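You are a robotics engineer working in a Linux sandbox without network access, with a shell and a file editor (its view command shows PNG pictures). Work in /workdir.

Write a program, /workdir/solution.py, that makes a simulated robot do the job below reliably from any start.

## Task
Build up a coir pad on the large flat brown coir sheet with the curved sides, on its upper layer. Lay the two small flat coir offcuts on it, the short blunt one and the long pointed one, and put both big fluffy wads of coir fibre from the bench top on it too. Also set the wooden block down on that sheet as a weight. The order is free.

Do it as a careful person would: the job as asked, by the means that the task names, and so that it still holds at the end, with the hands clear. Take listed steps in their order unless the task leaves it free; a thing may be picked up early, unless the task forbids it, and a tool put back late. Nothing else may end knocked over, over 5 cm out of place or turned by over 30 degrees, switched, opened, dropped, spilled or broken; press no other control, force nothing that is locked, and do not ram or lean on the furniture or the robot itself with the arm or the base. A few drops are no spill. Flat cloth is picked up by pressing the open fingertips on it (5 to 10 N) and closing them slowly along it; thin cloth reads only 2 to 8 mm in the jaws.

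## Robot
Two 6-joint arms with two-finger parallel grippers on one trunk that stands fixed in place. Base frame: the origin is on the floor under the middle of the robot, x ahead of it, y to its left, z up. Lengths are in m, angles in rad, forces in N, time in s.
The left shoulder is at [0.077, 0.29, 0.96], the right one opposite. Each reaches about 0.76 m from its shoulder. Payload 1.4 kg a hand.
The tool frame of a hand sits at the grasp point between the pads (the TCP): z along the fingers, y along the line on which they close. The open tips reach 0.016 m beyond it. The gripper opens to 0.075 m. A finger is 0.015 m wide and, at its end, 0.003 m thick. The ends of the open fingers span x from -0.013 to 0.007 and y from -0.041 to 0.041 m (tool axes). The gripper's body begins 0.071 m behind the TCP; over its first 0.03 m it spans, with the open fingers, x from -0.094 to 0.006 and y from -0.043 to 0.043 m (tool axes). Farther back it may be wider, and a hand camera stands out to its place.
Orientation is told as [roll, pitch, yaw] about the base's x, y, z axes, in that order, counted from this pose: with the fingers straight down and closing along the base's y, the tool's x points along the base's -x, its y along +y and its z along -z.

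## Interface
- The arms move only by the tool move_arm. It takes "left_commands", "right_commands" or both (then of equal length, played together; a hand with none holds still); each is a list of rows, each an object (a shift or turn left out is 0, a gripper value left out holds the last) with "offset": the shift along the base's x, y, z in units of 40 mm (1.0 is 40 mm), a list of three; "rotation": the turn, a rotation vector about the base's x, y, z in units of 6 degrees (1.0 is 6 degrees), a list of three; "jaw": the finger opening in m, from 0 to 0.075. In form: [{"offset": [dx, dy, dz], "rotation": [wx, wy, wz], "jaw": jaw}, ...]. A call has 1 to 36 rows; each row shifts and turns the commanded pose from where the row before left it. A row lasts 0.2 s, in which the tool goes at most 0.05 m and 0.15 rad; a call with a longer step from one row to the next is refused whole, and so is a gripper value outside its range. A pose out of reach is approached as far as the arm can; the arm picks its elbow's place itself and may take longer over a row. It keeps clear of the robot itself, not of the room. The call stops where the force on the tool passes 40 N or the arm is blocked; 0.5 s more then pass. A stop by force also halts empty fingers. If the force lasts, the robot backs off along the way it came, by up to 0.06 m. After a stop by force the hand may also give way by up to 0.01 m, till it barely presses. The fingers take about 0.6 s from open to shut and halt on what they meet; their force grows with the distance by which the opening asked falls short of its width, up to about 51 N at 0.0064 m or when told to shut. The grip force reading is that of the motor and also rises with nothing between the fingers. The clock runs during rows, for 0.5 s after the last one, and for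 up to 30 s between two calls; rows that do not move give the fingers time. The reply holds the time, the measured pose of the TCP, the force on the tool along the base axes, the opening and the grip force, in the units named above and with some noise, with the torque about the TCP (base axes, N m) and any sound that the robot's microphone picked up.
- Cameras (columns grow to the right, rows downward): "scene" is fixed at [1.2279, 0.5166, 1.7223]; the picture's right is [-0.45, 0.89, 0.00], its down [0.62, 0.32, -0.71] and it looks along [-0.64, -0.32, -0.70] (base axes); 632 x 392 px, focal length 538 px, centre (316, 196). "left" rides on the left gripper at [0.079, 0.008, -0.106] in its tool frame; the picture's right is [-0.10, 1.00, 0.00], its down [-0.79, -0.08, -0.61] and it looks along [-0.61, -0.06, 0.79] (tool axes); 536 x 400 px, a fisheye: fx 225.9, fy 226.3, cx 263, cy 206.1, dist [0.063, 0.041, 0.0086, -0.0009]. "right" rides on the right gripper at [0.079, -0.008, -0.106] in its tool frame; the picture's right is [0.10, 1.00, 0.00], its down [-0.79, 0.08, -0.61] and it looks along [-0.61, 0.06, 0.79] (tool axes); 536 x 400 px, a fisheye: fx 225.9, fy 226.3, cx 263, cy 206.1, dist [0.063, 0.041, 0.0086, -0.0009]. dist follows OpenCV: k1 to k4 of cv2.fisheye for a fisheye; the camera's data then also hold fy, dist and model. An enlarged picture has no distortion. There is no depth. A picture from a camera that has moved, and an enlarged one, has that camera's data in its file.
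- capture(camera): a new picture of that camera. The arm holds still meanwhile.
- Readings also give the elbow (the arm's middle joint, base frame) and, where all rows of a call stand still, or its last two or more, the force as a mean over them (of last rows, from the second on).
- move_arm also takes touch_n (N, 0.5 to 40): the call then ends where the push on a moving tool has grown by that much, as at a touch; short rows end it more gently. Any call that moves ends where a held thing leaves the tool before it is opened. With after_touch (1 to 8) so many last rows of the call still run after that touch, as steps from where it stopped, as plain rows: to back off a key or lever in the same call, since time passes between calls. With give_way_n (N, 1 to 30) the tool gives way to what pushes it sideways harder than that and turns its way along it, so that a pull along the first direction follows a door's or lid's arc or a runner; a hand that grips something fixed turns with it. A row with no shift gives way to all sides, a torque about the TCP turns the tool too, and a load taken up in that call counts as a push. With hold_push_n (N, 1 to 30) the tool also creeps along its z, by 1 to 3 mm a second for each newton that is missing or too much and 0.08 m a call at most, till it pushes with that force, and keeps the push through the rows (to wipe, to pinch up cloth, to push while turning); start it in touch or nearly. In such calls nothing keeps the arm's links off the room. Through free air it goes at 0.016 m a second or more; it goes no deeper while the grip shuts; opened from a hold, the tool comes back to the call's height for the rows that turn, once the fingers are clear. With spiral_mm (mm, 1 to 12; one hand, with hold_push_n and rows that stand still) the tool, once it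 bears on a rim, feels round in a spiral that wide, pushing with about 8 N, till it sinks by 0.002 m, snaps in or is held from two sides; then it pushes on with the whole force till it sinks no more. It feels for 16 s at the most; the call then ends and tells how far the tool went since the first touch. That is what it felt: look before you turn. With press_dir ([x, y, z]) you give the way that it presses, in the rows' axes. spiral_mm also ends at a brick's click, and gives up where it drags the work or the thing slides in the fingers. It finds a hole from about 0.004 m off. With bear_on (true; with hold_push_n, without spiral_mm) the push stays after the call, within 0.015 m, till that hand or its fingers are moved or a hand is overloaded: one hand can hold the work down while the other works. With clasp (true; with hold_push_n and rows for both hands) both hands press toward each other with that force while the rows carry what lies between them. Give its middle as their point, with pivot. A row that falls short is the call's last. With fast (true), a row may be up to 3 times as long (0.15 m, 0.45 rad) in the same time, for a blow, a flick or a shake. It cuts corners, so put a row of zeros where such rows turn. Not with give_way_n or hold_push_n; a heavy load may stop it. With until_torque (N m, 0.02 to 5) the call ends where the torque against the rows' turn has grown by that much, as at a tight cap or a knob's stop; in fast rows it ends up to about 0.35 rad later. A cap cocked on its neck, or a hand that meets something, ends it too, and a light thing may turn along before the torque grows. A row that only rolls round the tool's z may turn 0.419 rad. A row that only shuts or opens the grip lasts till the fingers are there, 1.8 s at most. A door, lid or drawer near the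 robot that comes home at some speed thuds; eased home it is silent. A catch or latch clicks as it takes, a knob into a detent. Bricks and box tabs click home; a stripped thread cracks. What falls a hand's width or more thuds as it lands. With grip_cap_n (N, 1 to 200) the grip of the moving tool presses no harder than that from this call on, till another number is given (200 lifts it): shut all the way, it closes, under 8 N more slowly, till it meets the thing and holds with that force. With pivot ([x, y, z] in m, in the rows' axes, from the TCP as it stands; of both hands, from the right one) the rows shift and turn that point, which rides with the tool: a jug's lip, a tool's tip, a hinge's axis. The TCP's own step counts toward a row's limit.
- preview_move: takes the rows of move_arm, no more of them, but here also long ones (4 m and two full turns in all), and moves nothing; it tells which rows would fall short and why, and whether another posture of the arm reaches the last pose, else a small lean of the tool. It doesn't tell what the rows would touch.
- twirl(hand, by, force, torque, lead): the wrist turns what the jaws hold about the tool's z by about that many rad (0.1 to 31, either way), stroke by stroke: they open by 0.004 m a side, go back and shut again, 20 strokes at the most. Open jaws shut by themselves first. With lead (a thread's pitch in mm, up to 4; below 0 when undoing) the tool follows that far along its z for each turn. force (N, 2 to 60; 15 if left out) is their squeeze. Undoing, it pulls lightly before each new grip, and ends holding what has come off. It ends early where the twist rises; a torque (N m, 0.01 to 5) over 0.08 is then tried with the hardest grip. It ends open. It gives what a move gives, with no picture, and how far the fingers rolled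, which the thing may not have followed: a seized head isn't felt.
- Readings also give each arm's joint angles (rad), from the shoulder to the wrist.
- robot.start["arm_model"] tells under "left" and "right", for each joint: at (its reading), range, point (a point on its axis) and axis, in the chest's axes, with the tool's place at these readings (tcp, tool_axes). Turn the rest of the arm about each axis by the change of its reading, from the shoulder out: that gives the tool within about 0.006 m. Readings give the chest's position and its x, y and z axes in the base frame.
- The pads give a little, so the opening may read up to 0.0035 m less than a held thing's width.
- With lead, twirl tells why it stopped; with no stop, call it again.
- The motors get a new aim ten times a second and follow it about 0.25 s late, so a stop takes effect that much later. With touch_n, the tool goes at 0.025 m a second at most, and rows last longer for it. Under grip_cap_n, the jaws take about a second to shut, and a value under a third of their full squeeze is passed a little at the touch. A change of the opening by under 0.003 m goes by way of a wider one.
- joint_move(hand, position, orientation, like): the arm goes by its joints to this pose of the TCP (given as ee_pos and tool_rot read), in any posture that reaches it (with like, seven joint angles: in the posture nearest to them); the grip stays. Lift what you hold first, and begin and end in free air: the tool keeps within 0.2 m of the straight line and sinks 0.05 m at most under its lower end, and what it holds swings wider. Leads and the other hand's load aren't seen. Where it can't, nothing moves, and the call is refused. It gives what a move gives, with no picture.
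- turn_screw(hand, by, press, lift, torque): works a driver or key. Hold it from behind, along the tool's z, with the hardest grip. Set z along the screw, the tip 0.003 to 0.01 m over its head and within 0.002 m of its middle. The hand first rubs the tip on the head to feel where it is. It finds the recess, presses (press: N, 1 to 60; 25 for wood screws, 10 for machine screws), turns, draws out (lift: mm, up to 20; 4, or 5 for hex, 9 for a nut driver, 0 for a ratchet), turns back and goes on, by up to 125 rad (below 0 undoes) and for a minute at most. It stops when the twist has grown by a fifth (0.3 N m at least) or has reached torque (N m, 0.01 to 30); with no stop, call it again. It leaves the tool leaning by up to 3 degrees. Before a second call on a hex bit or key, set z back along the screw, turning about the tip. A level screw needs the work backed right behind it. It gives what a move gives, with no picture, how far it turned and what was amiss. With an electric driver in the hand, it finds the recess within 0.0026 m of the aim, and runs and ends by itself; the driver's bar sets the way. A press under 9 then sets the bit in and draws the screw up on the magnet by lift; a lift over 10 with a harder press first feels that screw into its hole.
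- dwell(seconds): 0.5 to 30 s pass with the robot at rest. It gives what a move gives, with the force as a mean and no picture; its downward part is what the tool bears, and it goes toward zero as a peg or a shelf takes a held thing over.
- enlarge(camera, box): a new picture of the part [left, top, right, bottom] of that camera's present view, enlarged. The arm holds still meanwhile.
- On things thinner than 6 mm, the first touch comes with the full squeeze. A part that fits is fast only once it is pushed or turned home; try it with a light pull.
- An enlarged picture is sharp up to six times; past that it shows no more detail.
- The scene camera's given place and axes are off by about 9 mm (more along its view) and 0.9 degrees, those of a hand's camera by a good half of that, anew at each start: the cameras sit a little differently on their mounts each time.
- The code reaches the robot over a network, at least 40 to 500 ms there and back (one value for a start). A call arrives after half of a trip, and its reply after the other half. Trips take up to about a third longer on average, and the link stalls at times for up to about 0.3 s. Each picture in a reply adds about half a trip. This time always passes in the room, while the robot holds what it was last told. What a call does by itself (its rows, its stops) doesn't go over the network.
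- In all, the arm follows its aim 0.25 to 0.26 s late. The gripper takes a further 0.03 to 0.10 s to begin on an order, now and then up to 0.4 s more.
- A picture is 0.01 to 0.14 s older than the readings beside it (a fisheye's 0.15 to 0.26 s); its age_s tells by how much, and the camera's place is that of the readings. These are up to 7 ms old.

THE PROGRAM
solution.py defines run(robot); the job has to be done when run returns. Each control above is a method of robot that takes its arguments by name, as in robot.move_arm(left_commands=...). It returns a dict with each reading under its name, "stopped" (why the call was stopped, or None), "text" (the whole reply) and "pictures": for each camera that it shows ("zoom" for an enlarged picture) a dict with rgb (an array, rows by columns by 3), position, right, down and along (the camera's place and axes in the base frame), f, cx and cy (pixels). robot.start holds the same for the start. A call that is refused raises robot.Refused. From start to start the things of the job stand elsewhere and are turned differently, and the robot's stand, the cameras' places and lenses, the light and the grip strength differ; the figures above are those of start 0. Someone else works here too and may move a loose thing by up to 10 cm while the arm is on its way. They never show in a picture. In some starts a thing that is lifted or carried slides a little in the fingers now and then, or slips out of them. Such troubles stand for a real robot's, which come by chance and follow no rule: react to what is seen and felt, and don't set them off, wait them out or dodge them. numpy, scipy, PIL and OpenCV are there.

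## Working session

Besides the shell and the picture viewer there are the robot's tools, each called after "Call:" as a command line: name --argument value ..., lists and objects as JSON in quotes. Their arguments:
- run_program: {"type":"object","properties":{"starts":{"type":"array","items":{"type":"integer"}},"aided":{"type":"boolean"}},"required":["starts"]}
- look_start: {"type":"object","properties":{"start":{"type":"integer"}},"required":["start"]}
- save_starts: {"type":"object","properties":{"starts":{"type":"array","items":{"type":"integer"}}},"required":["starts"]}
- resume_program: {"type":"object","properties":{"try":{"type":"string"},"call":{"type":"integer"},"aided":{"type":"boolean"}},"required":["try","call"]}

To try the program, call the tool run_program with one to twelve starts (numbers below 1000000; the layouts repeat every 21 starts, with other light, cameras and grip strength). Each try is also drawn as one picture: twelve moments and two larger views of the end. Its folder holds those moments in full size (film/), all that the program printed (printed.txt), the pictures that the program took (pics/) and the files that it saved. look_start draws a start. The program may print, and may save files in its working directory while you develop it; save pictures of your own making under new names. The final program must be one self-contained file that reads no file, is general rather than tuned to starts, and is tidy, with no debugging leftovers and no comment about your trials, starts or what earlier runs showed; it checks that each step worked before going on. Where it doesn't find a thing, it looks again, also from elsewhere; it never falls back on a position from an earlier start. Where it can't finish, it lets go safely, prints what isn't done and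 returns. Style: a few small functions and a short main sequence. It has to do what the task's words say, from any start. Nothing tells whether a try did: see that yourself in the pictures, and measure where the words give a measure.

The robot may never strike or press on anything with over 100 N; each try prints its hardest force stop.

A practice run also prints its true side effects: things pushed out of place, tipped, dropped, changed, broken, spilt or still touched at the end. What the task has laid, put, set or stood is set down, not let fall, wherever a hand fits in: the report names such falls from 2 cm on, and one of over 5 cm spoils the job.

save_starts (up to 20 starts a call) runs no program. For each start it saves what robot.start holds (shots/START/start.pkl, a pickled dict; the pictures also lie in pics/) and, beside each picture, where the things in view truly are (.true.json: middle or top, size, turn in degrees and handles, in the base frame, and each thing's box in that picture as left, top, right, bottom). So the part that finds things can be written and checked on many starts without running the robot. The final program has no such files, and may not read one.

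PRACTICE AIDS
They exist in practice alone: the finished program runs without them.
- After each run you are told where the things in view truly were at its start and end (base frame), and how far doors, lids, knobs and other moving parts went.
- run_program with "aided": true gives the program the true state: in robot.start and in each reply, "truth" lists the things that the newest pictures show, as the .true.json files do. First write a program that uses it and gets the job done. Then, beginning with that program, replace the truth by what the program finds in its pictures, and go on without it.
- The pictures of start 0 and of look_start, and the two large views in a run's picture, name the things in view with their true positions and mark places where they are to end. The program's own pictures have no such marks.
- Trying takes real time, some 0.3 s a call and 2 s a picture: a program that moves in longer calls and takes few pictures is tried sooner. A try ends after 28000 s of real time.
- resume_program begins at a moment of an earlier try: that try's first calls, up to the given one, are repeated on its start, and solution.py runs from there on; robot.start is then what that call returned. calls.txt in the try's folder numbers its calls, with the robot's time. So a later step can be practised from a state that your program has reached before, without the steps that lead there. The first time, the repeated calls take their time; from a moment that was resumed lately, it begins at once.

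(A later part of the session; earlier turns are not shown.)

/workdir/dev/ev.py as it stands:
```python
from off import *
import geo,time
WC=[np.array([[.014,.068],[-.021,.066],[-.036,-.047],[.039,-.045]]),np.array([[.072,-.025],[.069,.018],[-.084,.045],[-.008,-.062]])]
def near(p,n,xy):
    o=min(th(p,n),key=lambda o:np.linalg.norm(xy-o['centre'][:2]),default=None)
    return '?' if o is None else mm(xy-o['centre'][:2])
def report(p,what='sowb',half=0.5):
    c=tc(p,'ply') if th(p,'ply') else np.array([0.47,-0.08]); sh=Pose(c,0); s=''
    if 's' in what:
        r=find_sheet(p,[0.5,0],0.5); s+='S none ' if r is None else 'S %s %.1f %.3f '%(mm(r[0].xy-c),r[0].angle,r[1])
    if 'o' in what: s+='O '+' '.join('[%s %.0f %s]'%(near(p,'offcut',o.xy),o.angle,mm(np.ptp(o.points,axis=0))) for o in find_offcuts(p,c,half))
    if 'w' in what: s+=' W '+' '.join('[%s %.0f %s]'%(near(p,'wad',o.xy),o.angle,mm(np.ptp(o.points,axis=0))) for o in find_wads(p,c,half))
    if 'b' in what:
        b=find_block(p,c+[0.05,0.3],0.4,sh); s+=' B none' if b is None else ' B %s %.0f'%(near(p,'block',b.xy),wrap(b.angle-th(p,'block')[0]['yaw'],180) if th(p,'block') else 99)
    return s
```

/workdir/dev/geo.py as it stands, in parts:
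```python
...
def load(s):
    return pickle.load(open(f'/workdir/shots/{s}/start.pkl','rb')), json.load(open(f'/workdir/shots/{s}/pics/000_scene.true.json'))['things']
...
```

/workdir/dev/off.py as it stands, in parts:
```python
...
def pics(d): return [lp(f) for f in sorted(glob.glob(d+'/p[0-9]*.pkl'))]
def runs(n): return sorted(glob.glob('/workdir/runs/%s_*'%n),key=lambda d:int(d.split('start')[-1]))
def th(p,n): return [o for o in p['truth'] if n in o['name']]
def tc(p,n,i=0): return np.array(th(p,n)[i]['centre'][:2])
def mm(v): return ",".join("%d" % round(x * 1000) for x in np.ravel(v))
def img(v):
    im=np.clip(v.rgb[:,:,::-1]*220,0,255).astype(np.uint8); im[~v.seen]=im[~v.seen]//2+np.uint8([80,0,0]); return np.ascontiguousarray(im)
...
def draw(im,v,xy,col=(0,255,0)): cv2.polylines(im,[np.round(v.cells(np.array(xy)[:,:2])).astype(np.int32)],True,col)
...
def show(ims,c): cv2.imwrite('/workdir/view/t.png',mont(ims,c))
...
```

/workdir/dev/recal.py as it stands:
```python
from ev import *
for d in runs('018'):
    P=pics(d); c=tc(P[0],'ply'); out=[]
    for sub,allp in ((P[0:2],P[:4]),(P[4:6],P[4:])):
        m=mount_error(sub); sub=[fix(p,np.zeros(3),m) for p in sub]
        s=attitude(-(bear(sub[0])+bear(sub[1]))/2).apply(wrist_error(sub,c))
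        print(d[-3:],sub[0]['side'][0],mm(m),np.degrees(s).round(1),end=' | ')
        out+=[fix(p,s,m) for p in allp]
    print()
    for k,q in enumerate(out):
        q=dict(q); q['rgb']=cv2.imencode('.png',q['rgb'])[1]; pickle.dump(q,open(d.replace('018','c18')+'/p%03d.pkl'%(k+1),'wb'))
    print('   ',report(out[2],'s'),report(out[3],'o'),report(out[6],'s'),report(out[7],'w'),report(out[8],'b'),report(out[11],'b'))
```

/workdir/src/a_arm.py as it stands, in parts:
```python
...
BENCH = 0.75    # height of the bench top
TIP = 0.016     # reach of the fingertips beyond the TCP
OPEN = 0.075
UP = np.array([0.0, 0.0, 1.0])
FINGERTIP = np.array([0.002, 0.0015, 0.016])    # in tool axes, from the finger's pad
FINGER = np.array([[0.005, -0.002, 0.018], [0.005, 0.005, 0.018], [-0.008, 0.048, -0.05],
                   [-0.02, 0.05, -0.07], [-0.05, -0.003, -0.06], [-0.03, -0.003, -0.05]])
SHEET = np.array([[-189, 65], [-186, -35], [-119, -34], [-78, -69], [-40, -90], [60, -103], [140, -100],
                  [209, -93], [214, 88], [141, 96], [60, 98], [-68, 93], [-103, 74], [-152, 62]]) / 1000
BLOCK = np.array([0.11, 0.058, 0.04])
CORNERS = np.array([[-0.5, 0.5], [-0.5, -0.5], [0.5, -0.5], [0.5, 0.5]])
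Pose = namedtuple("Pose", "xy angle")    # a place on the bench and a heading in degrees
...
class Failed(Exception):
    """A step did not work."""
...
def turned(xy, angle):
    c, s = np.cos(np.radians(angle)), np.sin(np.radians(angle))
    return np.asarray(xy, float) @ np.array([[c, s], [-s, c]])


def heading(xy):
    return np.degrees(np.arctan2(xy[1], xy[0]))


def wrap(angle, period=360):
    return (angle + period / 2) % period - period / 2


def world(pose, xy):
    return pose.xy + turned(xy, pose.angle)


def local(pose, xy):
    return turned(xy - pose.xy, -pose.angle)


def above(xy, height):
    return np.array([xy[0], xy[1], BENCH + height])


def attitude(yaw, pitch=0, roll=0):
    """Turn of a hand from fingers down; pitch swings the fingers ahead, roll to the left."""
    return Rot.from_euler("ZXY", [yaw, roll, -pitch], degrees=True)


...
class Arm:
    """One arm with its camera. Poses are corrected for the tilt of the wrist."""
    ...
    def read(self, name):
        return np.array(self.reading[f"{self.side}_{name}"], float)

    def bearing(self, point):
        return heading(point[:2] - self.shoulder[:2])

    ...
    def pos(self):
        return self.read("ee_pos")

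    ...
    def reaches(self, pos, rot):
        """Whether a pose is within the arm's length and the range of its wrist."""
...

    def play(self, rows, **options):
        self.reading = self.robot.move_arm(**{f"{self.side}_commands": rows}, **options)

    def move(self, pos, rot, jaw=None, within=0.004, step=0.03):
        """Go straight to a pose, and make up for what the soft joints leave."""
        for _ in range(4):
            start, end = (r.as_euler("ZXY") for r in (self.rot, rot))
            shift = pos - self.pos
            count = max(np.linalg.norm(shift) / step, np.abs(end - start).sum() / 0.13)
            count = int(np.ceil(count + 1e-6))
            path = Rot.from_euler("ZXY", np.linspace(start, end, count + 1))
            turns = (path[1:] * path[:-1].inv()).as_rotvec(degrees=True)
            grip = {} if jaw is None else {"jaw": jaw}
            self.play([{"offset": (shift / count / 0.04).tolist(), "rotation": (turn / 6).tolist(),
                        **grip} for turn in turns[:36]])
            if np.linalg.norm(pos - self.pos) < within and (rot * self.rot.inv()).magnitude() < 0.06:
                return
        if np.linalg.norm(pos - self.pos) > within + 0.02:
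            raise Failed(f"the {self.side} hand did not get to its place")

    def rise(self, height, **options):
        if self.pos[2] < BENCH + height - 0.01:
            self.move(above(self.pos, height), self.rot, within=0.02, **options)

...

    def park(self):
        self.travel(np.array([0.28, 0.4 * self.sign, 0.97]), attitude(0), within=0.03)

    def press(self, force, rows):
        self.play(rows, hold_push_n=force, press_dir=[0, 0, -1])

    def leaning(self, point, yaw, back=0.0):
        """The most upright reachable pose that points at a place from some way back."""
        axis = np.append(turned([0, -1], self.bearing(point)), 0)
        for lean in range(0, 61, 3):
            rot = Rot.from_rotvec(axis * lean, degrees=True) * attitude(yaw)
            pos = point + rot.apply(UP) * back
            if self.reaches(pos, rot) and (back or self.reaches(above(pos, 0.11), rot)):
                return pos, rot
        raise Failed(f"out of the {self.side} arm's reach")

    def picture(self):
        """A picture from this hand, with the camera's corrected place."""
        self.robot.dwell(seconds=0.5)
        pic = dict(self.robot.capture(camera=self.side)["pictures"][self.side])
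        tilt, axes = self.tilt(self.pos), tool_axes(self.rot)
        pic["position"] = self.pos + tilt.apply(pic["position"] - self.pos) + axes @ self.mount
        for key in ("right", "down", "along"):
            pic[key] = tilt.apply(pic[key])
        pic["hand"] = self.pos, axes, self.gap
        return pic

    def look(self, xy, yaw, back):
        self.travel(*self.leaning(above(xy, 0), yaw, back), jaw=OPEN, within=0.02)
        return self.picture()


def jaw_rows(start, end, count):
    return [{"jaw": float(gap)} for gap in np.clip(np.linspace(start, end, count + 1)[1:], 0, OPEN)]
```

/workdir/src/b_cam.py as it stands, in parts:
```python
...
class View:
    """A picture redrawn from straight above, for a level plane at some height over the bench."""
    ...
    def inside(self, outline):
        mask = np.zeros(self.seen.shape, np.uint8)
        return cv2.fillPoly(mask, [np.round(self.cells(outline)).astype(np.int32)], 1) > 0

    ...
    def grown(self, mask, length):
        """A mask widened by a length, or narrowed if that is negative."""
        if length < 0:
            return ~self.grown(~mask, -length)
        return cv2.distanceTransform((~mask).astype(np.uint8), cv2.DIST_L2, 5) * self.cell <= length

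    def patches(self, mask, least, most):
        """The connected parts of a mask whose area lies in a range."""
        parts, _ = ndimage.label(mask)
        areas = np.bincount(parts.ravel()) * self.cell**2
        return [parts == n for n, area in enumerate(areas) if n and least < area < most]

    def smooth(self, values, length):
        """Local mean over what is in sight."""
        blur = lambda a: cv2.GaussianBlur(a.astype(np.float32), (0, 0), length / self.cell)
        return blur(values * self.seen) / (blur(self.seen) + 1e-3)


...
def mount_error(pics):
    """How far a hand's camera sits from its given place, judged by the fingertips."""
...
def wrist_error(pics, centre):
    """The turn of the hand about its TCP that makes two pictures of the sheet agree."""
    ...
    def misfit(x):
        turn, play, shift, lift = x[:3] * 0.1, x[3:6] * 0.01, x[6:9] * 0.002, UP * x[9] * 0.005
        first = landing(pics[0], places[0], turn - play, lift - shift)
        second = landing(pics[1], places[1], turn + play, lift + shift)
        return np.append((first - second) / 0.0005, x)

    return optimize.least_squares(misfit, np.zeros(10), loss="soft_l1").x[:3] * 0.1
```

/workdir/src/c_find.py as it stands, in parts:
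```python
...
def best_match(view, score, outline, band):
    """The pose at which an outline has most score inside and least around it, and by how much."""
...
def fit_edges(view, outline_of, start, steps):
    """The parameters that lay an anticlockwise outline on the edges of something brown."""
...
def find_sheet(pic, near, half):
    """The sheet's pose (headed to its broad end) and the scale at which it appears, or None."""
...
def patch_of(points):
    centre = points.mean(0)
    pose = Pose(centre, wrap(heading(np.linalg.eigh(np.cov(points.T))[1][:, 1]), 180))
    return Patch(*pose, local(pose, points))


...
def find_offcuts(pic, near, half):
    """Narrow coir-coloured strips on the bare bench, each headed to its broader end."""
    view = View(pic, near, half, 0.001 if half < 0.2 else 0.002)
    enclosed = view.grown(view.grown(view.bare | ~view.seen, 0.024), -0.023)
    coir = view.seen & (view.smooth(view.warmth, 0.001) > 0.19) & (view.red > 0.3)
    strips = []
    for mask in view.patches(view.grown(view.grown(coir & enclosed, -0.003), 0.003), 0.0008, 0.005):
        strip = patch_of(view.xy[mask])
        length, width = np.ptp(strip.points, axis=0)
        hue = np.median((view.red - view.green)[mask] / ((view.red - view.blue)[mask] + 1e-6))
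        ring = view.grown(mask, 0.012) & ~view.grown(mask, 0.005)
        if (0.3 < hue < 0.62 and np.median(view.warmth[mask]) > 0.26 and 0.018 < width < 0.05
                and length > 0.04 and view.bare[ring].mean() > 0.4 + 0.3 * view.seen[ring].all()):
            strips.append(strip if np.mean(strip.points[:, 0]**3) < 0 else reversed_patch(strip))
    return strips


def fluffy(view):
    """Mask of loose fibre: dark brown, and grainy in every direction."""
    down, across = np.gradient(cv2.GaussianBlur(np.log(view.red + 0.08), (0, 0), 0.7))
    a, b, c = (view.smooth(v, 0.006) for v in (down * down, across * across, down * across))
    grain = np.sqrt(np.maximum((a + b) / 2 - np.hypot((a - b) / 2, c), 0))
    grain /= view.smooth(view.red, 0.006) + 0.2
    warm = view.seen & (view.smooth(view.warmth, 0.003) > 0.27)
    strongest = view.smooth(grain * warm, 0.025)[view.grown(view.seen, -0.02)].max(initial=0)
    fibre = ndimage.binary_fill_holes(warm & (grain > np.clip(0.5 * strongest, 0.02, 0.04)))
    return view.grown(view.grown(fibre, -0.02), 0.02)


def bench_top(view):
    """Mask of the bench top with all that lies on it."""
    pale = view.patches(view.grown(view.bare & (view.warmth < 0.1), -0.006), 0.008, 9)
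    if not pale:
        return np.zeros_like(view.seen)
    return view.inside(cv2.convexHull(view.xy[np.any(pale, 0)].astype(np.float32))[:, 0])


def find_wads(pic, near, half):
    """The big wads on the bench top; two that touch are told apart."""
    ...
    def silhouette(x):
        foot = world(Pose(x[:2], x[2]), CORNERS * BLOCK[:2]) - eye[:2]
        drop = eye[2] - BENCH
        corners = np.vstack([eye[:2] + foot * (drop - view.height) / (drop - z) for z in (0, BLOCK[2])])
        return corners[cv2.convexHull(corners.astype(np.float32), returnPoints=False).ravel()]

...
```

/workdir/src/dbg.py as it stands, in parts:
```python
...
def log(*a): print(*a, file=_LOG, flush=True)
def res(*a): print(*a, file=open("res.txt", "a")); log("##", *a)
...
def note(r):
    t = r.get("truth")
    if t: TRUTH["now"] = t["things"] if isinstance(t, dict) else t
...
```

```bash
cd /workdir/src; python - <<'EOF'
s=open('b_cam.py').read()
s=s.replace('''        return np.append((first - second) / 0.0005, x)

    return optimize.least_squares(misfit, np.zeros(10), loss="soft_l1").x[:3] * 0.1''','''        size = np.linalg.det(np.cov(first.T) @ np.linalg.inv(np.cov(places[0].T))) ** 0.25
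        return np.append((first - second) / (0.0005 * size), x)

    return optimize.least_squares(misfit, np.zeros(10)).x[:3] * 0.1''')
open('b_cam.py','w').write(s)
EOF
cd ../dev; sed -i 's/m=mount_error(sub);/m=mount_error(allp[:4]);/' recal.py; python recal.py | sed -E 's/O \[.*\] S/S/' | cut -c1-170
python - <<'EOF'
from ev import *
def feats(v):
    down, across = np.gradient(cv2.GaussianBlur(np.log(v.red + 0.08), (0, 0), 0.7))
    a, b, c = (v.smooth(x, 0.006) for x in (down * down, across * across, down * across))
    l1=np.sqrt((a + b) / 2 + np.hypot((a - b) / 2, c)); l2=np.sqrt(np.maximum((a + b) / 2 - np.hypot((a - b) / 2, c), 0))
    return l2*100,l2/(l1+1e-6),v.smooth(v.red,0.006),v.smooth(v.blue,0.006),v.smooth(v.warmth,0.006)
for d in runs('c18'):
    P=pics(d); p=P[7]; c=tc(p,'ply'); v=View(p,c+[0.05,0.2],0.35,0.002,0.02); F=feats(v)
    wad=np.any([np.linalg.norm(v.xy-o['centre'][:2],axis=-1)<0.042 for o in th(p,'wad')],0)
    sh=v.grown(v.inside(SHEET+c)&v.seen&(v.warmth>.2),-0.012)
    q=P[11]; b=th(q,'block')[0]; u=View(q,b['centre'],0.1,0.002,0.02); G=feats(u); bm=u.inside(world(Pose(np.array(b['centre'][:2]),b['yaw']),CORNERS*[0.09,0.04]))&(u.warmth>.2)
    f=lambda F,m:' '.join('%.2f-%.2f'%tuple(np.percentile(x[m],[4,96])) for x in F)
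    print(d[-2:],'W',f(F,wad),'S',f(F,sh),'B',f(G,bm))
EOF
```

```text
rt1 r -2,0,5 [-1.1 -1.3 -2.3] | rt1 l -2,-1,4 [ 0.2 -4.5 -1.6] | 
    S 1,-2 -1.4 1.001  S 0,9 -1.3 0.990   W [4,7 49 120,116] [-13,13 -22 162,112]  B -2,9 -1  B -1,6 -0
rt4 r 1,2,-3 [ 1.4  1.8 -1.4] | rt4 l 2,-4,3 [-0.6 -2.8  1.7] | 
    S -2,6 -1.5 1.010  S 4,4 -2.3 0.990   W [12,-7 34 116,87] [-3,-9 -8 148,90]  B 2,7 -2  B -3,-3 0
rt7 r -1,2,2 [-0.1 -0.2 -1.6] | rt7 l -5,-3,5 [ 1.6 -0.4  1.8] | 
    S 2,-1 -1.6 1.006  S -2,-1 -1.0 1.004   W [3,5 77 133,112] [-7,-2 -12 155,114]  B -8,1 3  B -8,3 -2
rt9 r -1,-1,-2 [ 1.  -1.7  0.4] | rt9 l -3,0,-1 [3.7 3.9 0.4] | 
    S -1,-2 -1.6 1.002  S -2,-19 0.9 1.026   W [3,0 86 142,107] [-11,2 -17 163,114]  B -6,16 3  B 19,13 1
t19 r 0,2,-2 [ 0.9 -3.  -2.3] | t19 l -6,-3,-1 [-0.7  3.6 -2.2] | 
    S 6,-3 0.0 0.997  S -5,-18 0.0 1.035   W [-1,3 84 144,107] [-12,1 -21 166,115]  B -7,2 1  B -2,9 1
t22 r -1,1,-6 [-1.2 -1.5 -2.6] | t22 l -3,2,2 [ 0.1 -4.3 -2.4] | 
    S 2,-1 -1.6 0.995  S -1,7 -1.5 0.987   W [4,8 64 128,114] [-12,11 -22 160,111]  B -2,6 -1  B 1,6 -0
t26 r 4,2,2 [-1.5  0.1 -2.9] | t26 l 1,-2,7 [ 0.5 -0.5 -1. ] | 
    S 0,2 -1.6 1.005  S -3,-4 -0.5 1.012   W   B -3,0 -0  B 2,1 0
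t33 r -6,4,2 [-2.2  0.5 -1.8] | t33 l 0,6,6 [ 0.9  3.1 -3.8] | 
    S -2,2 -2.5 1.000  S -7,-14 0.6 1.023   W [1,-2 62 135,122] [-14,5 -20 168,118]  B -7,6 2  B -1,12 2
t1 W 3.15-6.57 0.51-0.92 0.41-0.81 0.14-0.37 0.36-0.47 S 0.51-1.17 0.44-0.91 0.85-0.95 0.37-0.45 0.34-0.40 B 0.69-3.04 0.08-0.38 0.68-0.90 0.31-0.42 0.33-0.37
t4 W 2.80-5.62 0.49-0.94 0.41-0.71 0.15-0.31 0.38-0.47 S 0.56-1.26 0.37-0.91 0.73-0.86 0.31-0.40 0.35-0.42 B 0.61-4.33 0.09-0.51 0.56-0.81 0.30-0.44 0.27-0.30
t7 W 2.76-5.78 0.54-0.92 0.42-0.72 0.14-0.30 0.40-0.49 S 0.56-1.21 0.43-0.89 0.77-0.89 0.33-0.41 0.35-0.41 B 0.64-6.91 0.07-0.73 0.42-0.66 0.15-0.32 0.32-0.45
t9 W 2.40-3.99 0.55-0.93 0.40-0.62 0.14-0.26 0.38-0.47 S 0.43-1.01 0.38-0.89 0.81-0.91 0.37-0.44 0.33-0.36 B 0.42-4.34 0.06-0.71 0.43-0.77 0.18-0.39 0.29-0.41
19 W 2.05-4.44 0.56-0.91 0.43-0.63 0.15-0.24 0.42-0.48 S 0.42-1.05 0.42-0.88 0.80-0.94 0.35-0.46 0.33-0.38 B 0.60-6.36 0.07-0.78 0.57-0.78 0.28-0.41 0.27-0.34
22 W 3.07-6.62 0.52-0.94 0.39-0.77 0.13-0.32 0.39-0.49 S 0.59-1.25 0.44-0.89 0.77-0.87 0.34-0.42 0.33-0.38 B 0.72-4.68 0.08-0.50 0.58-0.79 0.31-0.41 0.28-0.31
26 W 2.37-4.24 0.52-0.94 0.47-0.72 0.13-0.25 0.45-0.52 S 0.17-0.93 0.35-0.93 0.92-1.00 0.35-0.44 0.38-0.44 B 0.75-3.73 0.09-0.56 0.61-0.82 0.31-0.42 0.31-0.33
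33 W 3.29-7.33 0.50-0.93 0.35-0.78 0.10-0.31 0.42-0.54 S 0.68-1.41 0.42-0.90 0.72-0.87 0.28-0.40 0.35-0.44 B 0.75-7.99 0.09-0.86 0.42-0.70 0.24-0.38 0.25-0.31
```

```bash
cd /workdir/src; python - <<'EOF'
s=open('c_find.py').read()
s=s.replace("np.clip(0.5 * strongest, 0.02, 0.04)","np.clip(0.33 * strongest, 0.016, 0.028)")
s=s.replace("view.bare & (view.warmth < 0.1), -0.006","view.bare & (view.blue > 0.55), -0.006")
s=s.replace("0.003) > 0.27)","0.003) > 0.25)")
open('c_find.py','w').write(s)
s=open('a_arm.py').read()
i=s.index('SHEET ='); j=s.index('BLOCK =')
s=s[:i]+'''SHEET = np.array([[-189, 65], [-187, -35], [-119, -35], [-78, -70], [-40, -92], [60, -106], [140, -104],
                  [207, -97], [214, 83], [141, 92], [60, 95], [-68, 92], [-103, 73], [-152, 62]]) / 1000
'''+s[j:]
open('a_arm.py','w').write(s)
EOF
cd ../dev; python - <<'EOF'
from ev import *
ims=[]
for d in runs('c18'):
    P=pics(d); s=d[-2:]
    for k,i,out in ((9,0,90),(10,1,68)):
        p=P[k]; c=tc(p,'wad',i); v=View(p,c,0.14,0.002,0.02); im=img(v)
        for w in find_wads(p,c,0.3):
            xy=world(w,w.points); draw(im,v,cv2.convexHull(xy.astype(np.float32))[:,0])
            if np.linalg.norm(w.xy-c)<0.05:
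                t=(xy-w.xy)@turned([1,0],out); s+=' | c %s ang %.0f ext %s area %.0f'%(mm(w.xy-c),w.angle,mm([t.min(),t.max(),2*t.std()]),len(xy)*.04)
        draw(im,v,th(p,'wad')[i]['corners'],(255,0,0)); ims.append(cv2.resize(im,None,fx=1.5,fy=1.5))
    print(s,report(P[7],'w'))
show(ims,8)
for s in range(0,40):
    d,t=geo.load(s); p=d['pictures']['scene']; p['truth']=t; r=report(p,'sb')
    print(s,r,end=' || ' if s%2==0 else '\n')
EOF
```

```text
t1 | c -3,8 ang 82 ext -68,80,74 area 136 | c -14,5 ang -24 ext -60,58,59 area 155  W [4,18 82 143,114] [-12,14 -22 165,115]
t4 | c -4,6 ang 82 ext -66,76,72 area 121 | c -15,6 ang -22 ext -57,54,56 area 141  W [-10,6 -25 164,114]
t7 | c -2,7 ang 85 ext -65,77,73 area 126 | c -11,17 ang -51 ext -69,91,74 area 173  W [3,8 83 146,111] [-13,3 -24 164,114]
t9 | c 2,0 ang 86 ext -66,76,73 area 124 | c -1,-1 ang -19 ext -60,57,59 area 157  W [3,1 86 145,108] [-11,2 -18 166,117]
19 | c 0,5 ang 84 ext -67,77,73 area 125 | c -6,-4 ang -20 ext -63,58,60 area 163  W [-1,2 85 146,111] [-12,1 -21 169,117]
22 | c 0,8 ang 84 ext -66,76,73 area 132 | c -12,5 ang -20 ext -57,55,57 area 148  W [4,17 78 145,112] [-12,11 -21 163,114]
26 | c 0,7 ang 75 ext -69,79,75 area 147 | c -11,4 ang -24 ext -62,57,61 area 167  W [5,6 75 149,123] [-13,4 -23 169,119]
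33 | c -1,5 ang 82 ext -67,77,74 area 133 | c -8,2 ang -19 ext -61,57,59 area 158  W [1,6 83 150,117] [-14,6 -20 170,120]
0 S 4,5 0.2 0.993  B 4,2 0 || 1 S 3,1 -1.0 1.013  B 15,-9 -2
2 S -5,-1 -0.0 1.016  B -1,-7 1 || 3 S 11,-2 -0.2 1.002  B 11,0 -2
4 S -6,-11 -1.3 1.007  B 10,-8 -1 || 5 S -13,-7 0.8 1.005  B -19,-10 -1
6 S -11,11 0.3 1.026  B -9,17 1 || 7 S 3,-14 1.3 0.990  B -2,-18 1
8 S 10,-1 -0.3 0.999  B 18,-3 -1 || 9 S 27,-27 0.3 0.974  B 28,-39 -0
10 S -5,2 0.0 1.010  B 0,3 -1 || 11 S 5,30 -0.6 1.034  B none
12 S 2,4 -1.5 0.999  B 15,-9 0 || 13 S -15,-14 0.2 1.026  B -12,-5 0
14 S -30,6 -0.5 1.014  B none || 15 S -12,-4 -0.0 1.005  B -11,-2 6
16 S -7,-15 -0.5 1.033  B -2,-7 -0 || 17 S -14,-14 1.4 1.042  B -16,-2 2
18 S -10,16 -1.6 1.022  B 0,17 -1 || 19 S 18,-15 0.5 0.996  B none
20 S 16,3 0.3 1.026  B 7,10 2 || 21 S -2,-25 0.8 1.011  B 3,-23 -3
22 S 4,5 0.0 0.981  B 2,4 3 || 23 S -28,-21 0.5 1.028  B -10,-11 0
24 S -7,-2 0.5 1.012  B -3,1 -1 || 25 S -10,-16 1.4 1.027  B -11,-9 1
26 S -32,22 -1.7 1.035  B none || 27 S 2,10 -0.5 1.012  B 10,10 1
28 S -21,-2 0.3 1.023  B -17,-1 1 || 29 S -8,-9 -0.6 1.023  B 2,-7 -3
30 S -28,-10 -1.2 1.041  B -3,-15 -2 || 31 S -32,-33 0.3 1.046  B none
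32 S -10,-15 0.6 1.039  B -2,-1 1 || 33 S 20,-9 -0.1 1.020  B 21,-4 1
34 S 4,18 -0.0 0.989  B 1,11 0 || 35 S -5,16 -0.4 0.988  B 2,11 -1
36 S -13,1 0.5 1.013  B none || 37 S 14,1 -0.1 0.982  B 22,-12 6
38 S -6,-19 -0.5 0.991  B none || 39 S -1,-20 0.3 1.022  B 7,-11 -0
```

View /workdir/view/t.png

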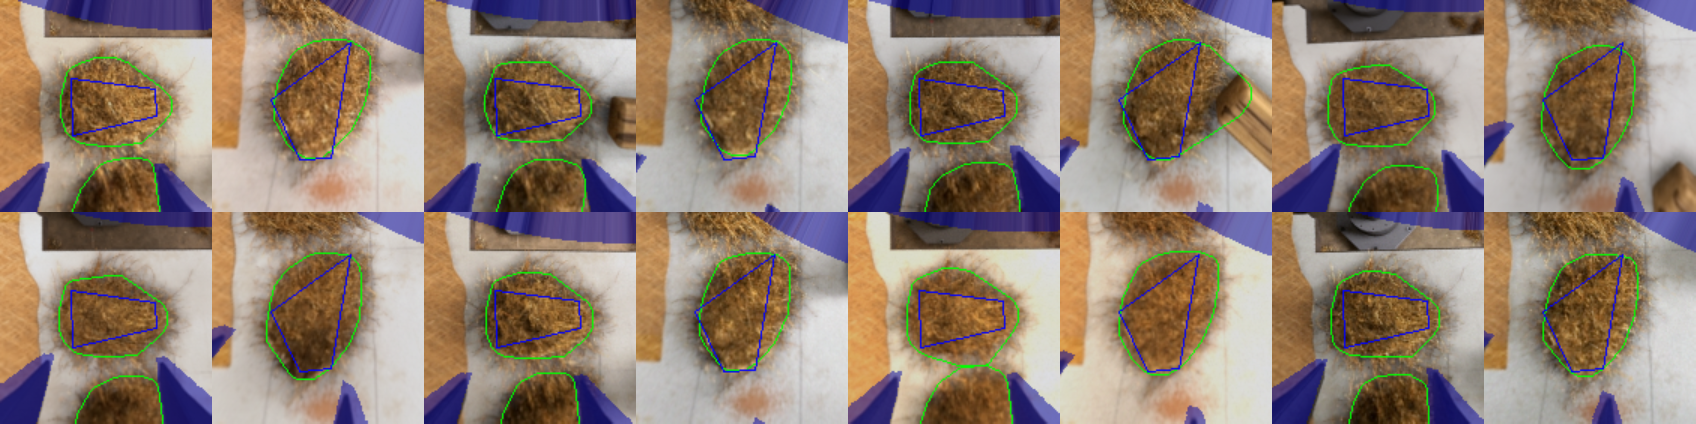

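```bash
cd /workdir/src; python - <<'EOF'
s=open('a_arm.py').read()
s=s.replace('''in tool axes

    def read''','''in tool axes
        self.lift = 0.0             # true height less read height

    def read''')
s=s.replace('return self.read("ee_pos")','return self.read("ee_pos") + UP * self.lift')
s=s.replace('tilt.apply(pic["position"] - self.pos)','tilt.apply(pic["position"] - self.read("ee_pos"))')
s=s.replace('        self.robot.dwell(seconds=0.5)\n','        self.reading = self.robot.dwell(seconds=0.5)\n')
s=s.replace('''            turns = (path[1:]''','''            path = Rot.concatenate([path[0]] + [self.eased(self.pos + shift * n / count, path[n])
                                                for n in range(1, count)] + [rot])
            turns = (path[1:]''')
i=s.index('    def leaning'); j=s.index('    def picture')
s=s[:i]+'''    def leaning(self, point, yaw, back=0.0):
        """The most upright reachable pose that points at a place from some way back."""
        for rot in self.leans(point, attitude(yaw), 60):
            pos = point + rot.apply(UP) * back
            if self.reaches(pos, rot):
                return pos, rot
        raise Failed(f"out of the {self.side} arm's reach")

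'''+s[j:]
s=s.replace('''    def play(self''','''    def leans(self, point, rot, most):
        """An attitude leaning ever farther out from the shoulder."""
        axis = np.append(turned([0, -1], self.bearing(point)), 0)
        return (Rot.from_rotvec(axis * lean, degrees=True) * rot for lean in range(0, most + 1, 3))

    def eased(self, pos, rot):
        return next((lean for lean in self.leans(pos, rot, 21) if self.reaches(pos, lean)), rot)

    def play(self''')
i=s.index('    def rise'); j=s.index('    def park')
s=s[:i]+'''    def via(self, pos, rot, **options):
        self.move(pos, self.eased(pos, rot), within=0.02, **options)

    def rise(self, height, **options):
        if self.pos[2] < BENCH + height - 0.01:
            self.via(above(self.pos, height), self.rot, **options)

    def travel(self, pos, rot, **options):
        """Go to a pose by a way that passes over everything on the bench."""
        self.rise(CLEAR)
        if pos[2] < BENCH + CLEAR - 0.02:
            self.via(above(pos, CLEAR), rot, jaw=options.get("jaw"))
        self.move(pos, rot, **options)

'''+s[j:]
s=s.replace('OPEN = 0.075\n','OPEN = 0.075    # widest opening of the fingers\nCLEAR = 0.11    # height at which an empty hand passes over everything\n')
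open('a_arm.py','w').write(s)

s=open('c_find.py').read()
i=s.index('def bench_top')
s=s[:i]+'''def silhouette(view, block):
    """The outline that the block casts on the plane of a view."""
    eye = np.array(view.pic["position"])
    foot, drop = world(block, CORNERS * BLOCK[:2]) - eye[:2], eye[2] - BENCH
    corners = np.vstack([eye[:2] + foot * (drop - view.height) / (drop - z) for z in (0, BLOCK[2])])
    return corners[cv2.convexHull(corners.astype(np.float32), returnPoints=False).ravel()]


def find_wads(pic, near, half, block=None):
    """The big wads in a picture; two that touch are told apart."""
    view = View(pic, near, half, 0.002, 0.02)
    fibre, wads = fluffy(view), []
    if block is not None:
        fibre = view.grown(view.grown(fibre & ~view.inside(silhouette(view, block)), -0.02), 0.02)
    for mask in view.patches(fibre, 0.006, 0.04):
        points = view.xy[mask]
        if len(points) * view.cell**2 < 0.022:
            wads.append(patch_of(points))
            continue
        along = patch_of(points).points[:, 0]
        counts, cuts = np.histogram(along, 12, tuple(np.percentile(along, [30, 70])))
        beyond = along > cuts[counts.argmin()]
        wads += [patch_of(points[beyond]), patch_of(points[~beyond])]
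    return wads


def find_block(pic, near, half, sheet):
    """The pose of the wooden block beside the sheet, or None."""
    view = View(pic, near, half, 0.002, BLOCK[2] / 2)
    other = fluffy(view) | view.inside(world(sheet, SHEET)) | (view.warmth > 0.6)
    score = np.where(view.bare, view.brown, np.maximum(view.brown, 0) * ~other)
    quality, pose = best_match(view, score, CORNERS * (BLOCK[:2] + 0.006), 0.02)
    if quality < 1.25:
        return None
    x = fit_edges(view, lambda x: silhouette(view, Pose(x[:2], x[2])),
                  np.array([*pose.xy, pose.angle]), [0.005, 0.005, 5])
    return Pose(x[:2], x[2])


'''
s=s.replace('''and length > 0.04 and view.bare[ring].mean() > 0.4 + 0.3 * view.seen[ring].all()):''','''and length > 0.04 and view.bare[ring].mean() > 0.55 and view.seen[ring].mean() > 0.93):''')
open('c_find.py','w').write(s)
EOF
cat > d_offcut.py <<'EOF'
# ---------------------------------------------------------------- getting one's bearings

def first_sight(robot, arm):
    """The rough pose of the sheet, from the fixed camera or else from a hand's."""
    middle = np.array([0.45, 0.0])
    found = find_sheet(robot.capture(camera="scene")["pictures"]["scene"], middle, 0.5)
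    for y in (0.0, -0.15, 0.1, -0.3):
        found = found or find_sheet(arm.look(middle + [0, y], -90 * arm.sign, 0.26), middle, 0.5)
    if found is None:
        raise Failed("the large sheet is not to be seen")
    return found[0]


def calibrate(arm, sheet):
    """Measure the errors of a hand's camera and wrist, from two pictures of the sheet."""
    for aside, back in ((0.04, 0.16), (0.06, 0.14), (0.02, 0.19)):
        pics = [arm.look(sheet.xy + [x, aside * arm.sign], -90 * arm.sign, back) for x in (-0.07, 0.08)]
        try:
            shift = mount_error(pics)
            for pic in pics:
                pic["position"] += pic["hand"][1] @ shift
            turn = wrist_error(pics, sheet.xy)
        except Failed:
            continue
        if np.linalg.norm(shift) < 0.016 and np.linalg.norm(turn) < 0.22:
            arm.mount, arm.sag = shift, attitude(-arm.bearing(sheet.xy)).apply(turn)
            return


def view_sheet(arm, sheet):
    """Look at the whole sheet. Its known size also tells the hand's true height."""
    for aside, back in ((0.0, 0.22), (0.04, 0.26), (-0.04, 0.26)):
        pic = arm.look(sheet.xy + [0, aside], -90 * arm.sign, back)
        found = find_sheet(pic, sheet.xy, 0.4)
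        if found and abs(found[1] - 1) < 0.07:
            (xy, angle), scale = found
            eye = pic["position"]
            lift = (eye[2] - BENCH) * (1 / scale - 1)
            arm.lift += lift
            return Pose(eye[:2] + (xy - eye[:2]) / scale, angle), dict(pic, position=eye + UP * lift)
    raise Failed("the large sheet is not to be seen")


def home_in(arm, thing, find, yaw_of, back):
    """Look at a thing from straight over it, and follow it if it has moved."""
    for extra in (0, 0, 0.08, 0, 0.12, 0):
        found = find(arm.look(thing.xy, yaw_of(thing), back + extra), thing.xy)
        if found:
            last, thing = thing, min(found, key=lambda t: np.linalg.norm(t.xy - thing.xy))
            if not extra and np.linalg.norm(thing.xy - last.xy) < 0.02:
                return thing
    raise Failed("lost from sight")


# ---------------------------------------------------------------- offcuts

def is_pointed(strip):
    return np.ptp(strip.points[:, 0]) > 0.092


def pinch_line(strip):
    """The stretch of a strip's midline on which the fingertips go."""
    along, across = strip.points.T
    middle = max(along.max() - 0.044, (along.max() + along.min()) / 2)
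    reach = min(0.026, 0.35 * np.ptp(along))
    ends = world(strip, [[x, across[abs(along - x) < 0.006].mean()] for x in (middle - reach, middle + reach)])
    return Pose(ends.mean(0), heading(ends[1] - ends[0]))


def easiest_turn(arm, poses, turns):
    """Of some turns of the hand against a thing, the one that twists the wrist least."""
    return min(turns, key=lambda turn: max(abs(wrap(p.angle + turn - arm.bearing(p.xy))) for p in poses))


def level_fingertips(arm, force):
    """Roll the pressing hand till the load passes from one fingertip to the other; settle between."""
    yaw = arm.rot.as_euler("ZXY", degrees=True)[0]
    axis = attitude(yaw).apply([1, 0, 0])
    roll = lambda: arm.rot.as_euler("ZXY", degrees=True)[1]
    rolls, moments = [], []
    for _ in range(12):
        arm.press(force, [{"rotation": (-axis * 0.1).tolist()}] * 2)
        rolls.append(roll())
        moments.append(axis @ arm.read("moment"))
        if len(rolls) > 2 and min(moments[-2:]) > min(moments) + 0.8 * force * arm.gap:
            break
    else:
        raise Failed("the fingertips did not both come to bear")
    middle = (min(moments) + max(moments)) / 2
    n = np.flatnonzero(np.array(moments[:-1]) < middle)[-1]
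    level = np.interp(middle, moments[n:n + 2], rolls[n:n + 2])
    for _ in range(3):
        arm.press(force, [{"rotation": (axis * (level - roll()) / 6).tolist()}, {}])


def pinch(arm, line, yaw, opening):
    """Press both fingertips on a strip and close them slowly, so that it rises in a loop."""
    rot = attitude(yaw, roll=3)
    arm.move(above(line.xy, 0.06), rot, jaw=opening, within=0.02)
    arm.move(above(line.xy, TIP + 0.014), rot, within=0.002)
    arm.press(7, [{}] * 10)
    level_fingertips(arm, 7)
    arm.picture()
    arm.press(7, jaw_rows(opening, ENDGAP[0], 16))
    for _ in range(2):
        if arm.gap > ENDGAP[0] + 0.005:
            arm.press(7, jaw_rows(arm.gap, ENDGAP[0], 8))
    arm.picture()
ENDGAP=[0]

EOF
cat > ../build.sh <<'EOF'
#!/bin/bash
# build.sh final | build.sh dbg [extra file]
cd /workdir; cat src/[a-z]_*.py > solution.py
[ "$1" = dbg ] && cat src/dbg.py $2 >> solution.py
python -m py_compile solution.py
EOF
chmod +x ../build.sh; cat > /workdir/dev/x1.py <<'EOF'
def run(robot):
    note(robot.start)
    L,arm=Arm(robot,'left'),Arm(robot,'right')
    L.park()
    sheet=first_sight(robot,arm); calibrate(arm,sheet); sheet,_=view_sheet(arm,sheet)
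    P=np.array(thing('ply')[0]['centre']); res('cal',mm(arm.mount),np.degrees(arm.sag).round(1),mm(arm.lift),mm(sheet.xy-P[:2]),round(sheet.angle,1))
    strips=find_offcuts(arm.look(sheet.xy+[-0.07,-0.19],90,0.22),sheet.xy+[0,-0.2],0.35)
    k=int(robot.start['left_ee_pos'][0]*1e4)
    for n,strip in enumerate(sorted(strips,key=is_pointed,reverse=True)):
        ENDGAP[0]=(0,0.008,0.014)[(k+n)%3]
        name='pointed' if is_pointed(strip) else 'narrow'
        place=Pose(world(sheet,[0.01,-0.05]),-15) if is_pointed(strip) else Pose(world(sheet,[-0.09,0.0]),wrap(pinch_line(strip).angle+25))
        turn=easiest_turn(arm,[pinch_line(strip),place],(90,-90))
        strip=home_in(arm,strip,lambda pic,xy:find_offcuts(pic,xy,0.16),lambda s:wrap(s.angle+turn),0.1)
        line=pinch_line(strip); turn=easiest_turn(arm,[line,place],(90,-90))
        pinch(arm,line,wrap(line.angle+turn),min(0.064,np.ptp(strip.points[:,0])-0.014))
        d=lambda c:' '.join(mm(np.array(q)-c) for q in thing(name)[0]['own_corners'][1:3])
        res(name,turn,ENDGAP,'gap',arm.gap,arm.read('grasp_force'),'at',mm(local(line,arm.pos[:2])),mm(arm.pos[2]-BENCH),np.round(arm.rot.as_euler("ZXY", degrees=True),1))
        arm.rise(0.08,step=0.015); arm.picture(); res('   up',arm.gap,arm.read('grasp_force'),d(arm.pos))
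        pos,rot=arm.leaning(above(place.xy,0.08),wrap(place.angle+turn))
        arm.via(pos,rot); arm.move(above(place.xy,0.024),rot,step=0.015); res('   down',d(P))
        arm.play(jaw_rows(arm.gap,OPEN,10)); arm.rise(0.09); arm.picture()
        o=thing(name)[0]; res('   end',mm(np.array(o['centre'])-P),d(P),o['top_z'],o['lies_open'])
    view_sheet(arm,sheet)
EOF
../build.sh dbg dev/x1.py
```

```text
(no output)
```

Call:
run_program --starts '[0,2,9,19]' --aided true

```text
start 0: the program ran to its end; ended at 110 s after 82 calls; force stops 0; side effects: none; picture: runs/019_start0/film.png
truly, at the start (base frame, m): narrow coir offcut middle [0.48, -0.25, 0.751], its own corners [[0.438, -0.246, 0.751], [0.45, -0.277, 0.751], [0.518, -0.253, 0.751], [0.514, -0.226, 0.751]], 100% lying open; pale coir ply middle [0.515, -0.029, 0.752], its own corners [[0.346, 0.035, 0.752], [0.349, -0.064, 0.752], [0.682, -0.126, 0.752], [0.687, 0.057, 0.752]], 100% lying open; pointed coir offcut middle [0.367, -0.182, 0.751], its own corners [[0.289, -0.184, 0.751], [0.289, -0.19, 0.751], [0.447, -0.183, 0.751], [0.442, -0.154, 0.751]], 100% lying open; coir wad middle [0.483, 0.163, 0.77]; coir wad middle [0.651, 0.182, 0.763]; wooden pressing block middle [0.641, 0.409, 0.77], turned -167.0 degrees; long coir sheet middle [0.525, -0.029, 0.751], its own corners [[0.326, 0.036, 0.751], [0.328, -0.064, 0.751], [0.722, -0.126, 0.751], [0.729, 0.054, 0.751]], 100% lying open
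truly, at the end (base frame, m): narrow coir offcut middle [0.488, -0.231, 0.751], its own corners [[0.453, -0.254, 0.751], [0.482, -0.271, 0.751], [0.52, -0.21, 0.751], [0.499, -0.192, 0.751]], 100% lying open; pale coir ply middle [0.505, -0.026, 0.752], its own corners [[0.34, 0.046, 0.752], [0.337, -0.053, 0.752], [0.667, -0.132, 0.752], [0.682, 0.051, 0.752]], 100% lying open; pointed coir offcut middle [0.51, -0.047, 0.765], its own corners [[0.48, 0.02, 0.758], [0.477, 0.019, 0.753], [0.552, -0.091, 0.753], [0.561, -0.078, 0.779]], 85% lying open; coir wad middle [0.483, 0.163, 0.77]; coir wad middle [0.651, 0.182, 0.763]; wooden pressing block middle [0.641, 0.409, 0.77], turned -167.0 degrees; long coir sheet middle [0.515, -0.026, 0.751], its own corners [[0.32, 0.048, 0.751], [0.316, -0.052, 0.751], [0.707, -0.134, 0.751], [0.723, 0.046, 0.751]], 100% lying open; stapler arm middle [0.445, 0.598, 0.788], turned to -0.0 degrees (shut 0.0, open 5.0); black stapler middle [0.445, 0.6, 0.77], turned -82.0 degrees; plywood glue board middle [0.62, 0.585, 0.754], turned -90.0 degrees
truly, parts that move: stapler arm turns from 0 (shut) to 5 (open) degrees: -0 at the start, -0 to -0 on the way, -0 at the end

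start 2: the program ran to its end; ended at 111 s after 77 calls; force stops 0; side effects: none; picture: runs/019_start2/film.png
truly, at the start (base frame, m): narrow coir offcut middle [0.38, -0.25, 0.751], its own corners [[0.338, -0.245, 0.751], [0.35, -0.277, 0.751], [0.418, -0.253, 0.751], [0.414, -0.226, 0.751]], 100% lying open; pale coir ply middle [0.415, -0.029, 0.752], its own corners [[0.246, 0.035, 0.752], [0.249, -0.064, 0.752], [0.582, -0.126, 0.752], [0.587, 0.057, 0.752]], 100% lying open; pointed coir offcut middle [0.267, -0.182, 0.751], its own corners [[0.189, -0.184, 0.751], [0.189, -0.19, 0.751], [0.347, -0.183, 0.751], [0.342, -0.154, 0.751]], 100% lying open; coir wad middle [0.383, 0.163, 0.77]; coir wad middle [0.551, 0.182, 0.763]; wooden pressing block middle [0.453, 0.349, 0.77], turned 103.0 degrees; long coir sheet middle [0.425, -0.029, 0.751], its own corners [[0.226, 0.036, 0.751], [0.228, -0.064, 0.751], [0.622, -0.126, 0.751], [0.629, 0.054, 0.751]], 100% lying open
truly, at the end (base frame, m): narrow coir offcut middle [0.375, -0.226, 0.753], its own corners [[0.35, -0.259, 0.751], [0.382, -0.265, 0.751], [0.399, -0.196, 0.751], [0.374, -0.184, 0.751]], 100% lying open; pale coir ply middle [0.415, -0.029, 0.752], its own corners [[0.246, 0.035, 0.752], [0.249, -0.064, 0.752], [0.582, -0.126, 0.752], [0.587, 0.057, 0.752]], 100% lying open; pointed coir offcut middle [0.394, -0.068, 0.759], its own corners [[0.331, -0.03, 0.754], [0.328, -0.034, 0.753], [0.453, -0.105, 0.753], [0.461, -0.076, 0.753]], 100% lying open; coir wad middle [0.383, 0.163, 0.77]; coir wad middle [0.551, 0.182, 0.763]; wooden pressing block middle [0.453, 0.349, 0.77], turned 103.0 degrees; long coir sheet middle [0.425, -0.029, 0.751], its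 own corners [[0.226, 0.036, 0.751], [0.228, -0.064, 0.751], [0.622, -0.126, 0.751], [0.629, 0.054, 0.751]], 100% lying open; stapler arm middle [0.345, 0.598, 0.788], turned to -0.0 degrees (shut 0.0, open 5.0); black stapler middle [0.345, 0.6, 0.77], turned -82.0 degrees; plywood glue board middle [0.52, 0.585, 0.754], turned -90.0 degrees; wooden stirring stick middle [0.51, 0.685, 0.753], turned 2.0 degrees
truly, parts that move: stapler arm turns from 0 (shut) to 5 (open) degrees: -0 at the start, -0 to -0 on the way, -0 at the end

start 9: the program ran to its end; ended at 120 s after 77 calls; force stops 0; side effects: none; picture: runs/019_start9/film.png
truly, at the start (base frame, m): narrow coir offcut middle [0.43, -0.35, 0.751], its own corners [[0.388, -0.346, 0.751], [0.4, -0.377, 0.751], [0.468, -0.353, 0.751], [0.464, -0.326, 0.751]], 100% lying open; pale coir ply middle [0.465, -0.129, 0.752], its own corners [[0.296, -0.065, 0.752], [0.299, -0.164, 0.752], [0.632, -0.226, 0.752], [0.637, -0.043, 0.752]], 100% lying open; pointed coir offcut middle [0.317, -0.282, 0.751], its own corners [[0.239, -0.284, 0.751], [0.239, -0.29, 0.751], [0.397, -0.283, 0.751], [0.392, -0.254, 0.751]], 100% lying open; coir wad middle [0.433, 0.063, 0.77]; coir wad middle [0.601, 0.082, 0.763]; wooden pressing block middle [0.737, 0.218, 0.77], turned -137.0 degrees; long coir sheet middle [0.475, -0.129, 0.751], its own corners [[0.276, -0.064, 0.751], [0.278, -0.164, 0.751], [0.672, -0.226, 0.751], [0.679, -0.046, 0.751]], 100% lying open
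truly, at the end (base frame, m): narrow coir offcut middle [0.374, -0.126, 0.764], its own corners [[0.344, -0.129, 0.753], [0.366, -0.154, 0.753], [0.399, -0.122, 0.753], [0.385, -0.099, 0.755]], 92% lying open; pale coir ply middle [0.465, -0.129, 0.752], its own corners [[0.296, -0.065, 0.752], [0.299, -0.164, 0.752], [0.632, -0.226, 0.752], [0.637, -0.043, 0.752]], 100% lying open; pointed coir offcut middle [0.339, -0.273, 0.751], its own corners [[0.304, -0.204, 0.751], [0.299, -0.206, 0.751], [0.373, -0.345, 0.751], [0.397, -0.328, 0.751]], 100% lying open; coir wad middle [0.433, 0.063, 0.77]; coir wad middle [0.601, 0.082, 0.763]; wooden pressing block middle [0.737, 0.218, 0.77], turned -137.0 degrees; long coir sheet middle [0.475, -0.129, 0.751], its own corners [[0.276, -0.064, 0.751], [0.278, -0.164, 0.751], [0.672, -0.226, 0.751], [0.679, -0.046, 0.751]], 100% lying open; stapler arm middle [0.395, 0.498, 0.788], turned to -0.0 degrees (shut 0.0, open 5.0); black stapler middle [0.395, 0.5, 0.77], turned -82.0 degrees; plywood glue board middle [0.57, 0.485, 0.754], turned -90.0 degrees; wooden stirring stick middle [0.56, 0.585, 0.753], turned 2.0 degrees; kitchen scale middle [0.48, 0.71, 0.759], turned 90.0 degrees
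truly, parts that move: stapler arm turns from 0 (shut) to 5 (open) degrees: -0 at the start, -0 to -0 on the way, -0 at the end

start 19: the program crashed; ended at 71 s after 63 calls; force stops 0; side effects: none; picture: runs/019_start19/film.png
truly, at the start (base frame, m): narrow coir offcut middle [0.48, -0.3, 0.751], its own corners [[0.438, -0.296, 0.751], [0.45, -0.327, 0.751], [0.518, -0.303, 0.751], [0.514, -0.276, 0.751]], 100% lying open; pale coir ply middle [0.515, -0.079, 0.752], its own corners [[0.346, -0.015, 0.752], [0.349, -0.114, 0.752], [0.682, -0.176, 0.752], [0.687, 0.007, 0.752]], 100% lying open; pointed coir offcut middle [0.367, -0.232, 0.751], its own corners [[0.289, -0.234, 0.751], [0.289, -0.24, 0.751], [0.447, -0.233, 0.751], [0.442, -0.204, 0.751]], 100% lying open; coir wad middle [0.483, 0.113, 0.77]; coir wad middle [0.651, 0.132, 0.763]; wooden pressing block middle [0.558, 0.373, 0.77], turned 89.0 degrees; long coir sheet middle [0.525, -0.079, 0.751], its own corners [[0.326, -0.014, 0.751], [0.328, -0.114, 0.751], [0.722, -0.176, 0.751], [0.729, 0.004, 0.751]], 100% lying open; stapler arm middle [0.445, 0.548, 0.788], turned to -0.0 degrees (shut 0.0, open 5.0); black stapler middle [0.445, 0.55, 0.77], turned -82.0 degrees
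truly, at the end (base frame, m): narrow coir offcut middle [0.48, -0.3, 0.751], its own corners [[0.438, -0.296, 0.751], [0.45, -0.327, 0.751], [0.518, -0.303, 0.751], [0.514, -0.276, 0.751]], 100% lying open; pale coir ply middle [0.497, -0.072, 0.752], its own corners [[0.335, 0.006, 0.752], [0.329, -0.093, 0.752], [0.655, -0.184, 0.752], [0.676, -0.001, 0.752]], 100% lying open; pointed coir offcut middle [0.387, -0.23, 0.751], its own corners [[0.318, -0.193, 0.751], [0.315, -0.198, 0.751], [0.455, -0.27, 0.751], [0.465, -0.242, 0.751]], 100% lying open; coir wad middle [0.483, 0.113, 0.77]; coir wad middle [0.651, 0.132, 0.763]; wooden pressing block middle [0.558, 0.373, 0.77], turned 89.0 degrees; long coir sheet middle [0.507, -0.073, 0.751], its own corners [[0.315, 0.009, 0.75], [0.308, -0.091, 0.75], [0.695, -0.187, 0.751], [0.717, -0.008, 0.751]], 100% lying open; stapler arm middle [0.445, 0.548, 0.788], turned to -0.0 degrees (shut 0.0, open 5.0); black stapler middle [0.445, 0.55, 0.77], turned -82.0 degrees; sponge middle [0.8, -0.163, 0.766]; plywood glue board middle [0.62, 0.535, 0.754], turned -90.0 degrees
truly, parts that move: stapler arm turns from 0 (shut) to 5 (open) degrees: -0 at the start, -0 to -0 on the way, -0 at the end
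Traceback (most recent call last):
  File "solution.py", line 627, in run
    strip=home_in(arm,strip,lambda pic,xy:find_offcuts(pic,xy,0.16),lambda s:wrap(s.angle+turn),0.1)
  File "solution.py", line 528, in home_in
    raise Failed("lost from sight")
<run_path>.Failed: lost from sight
```

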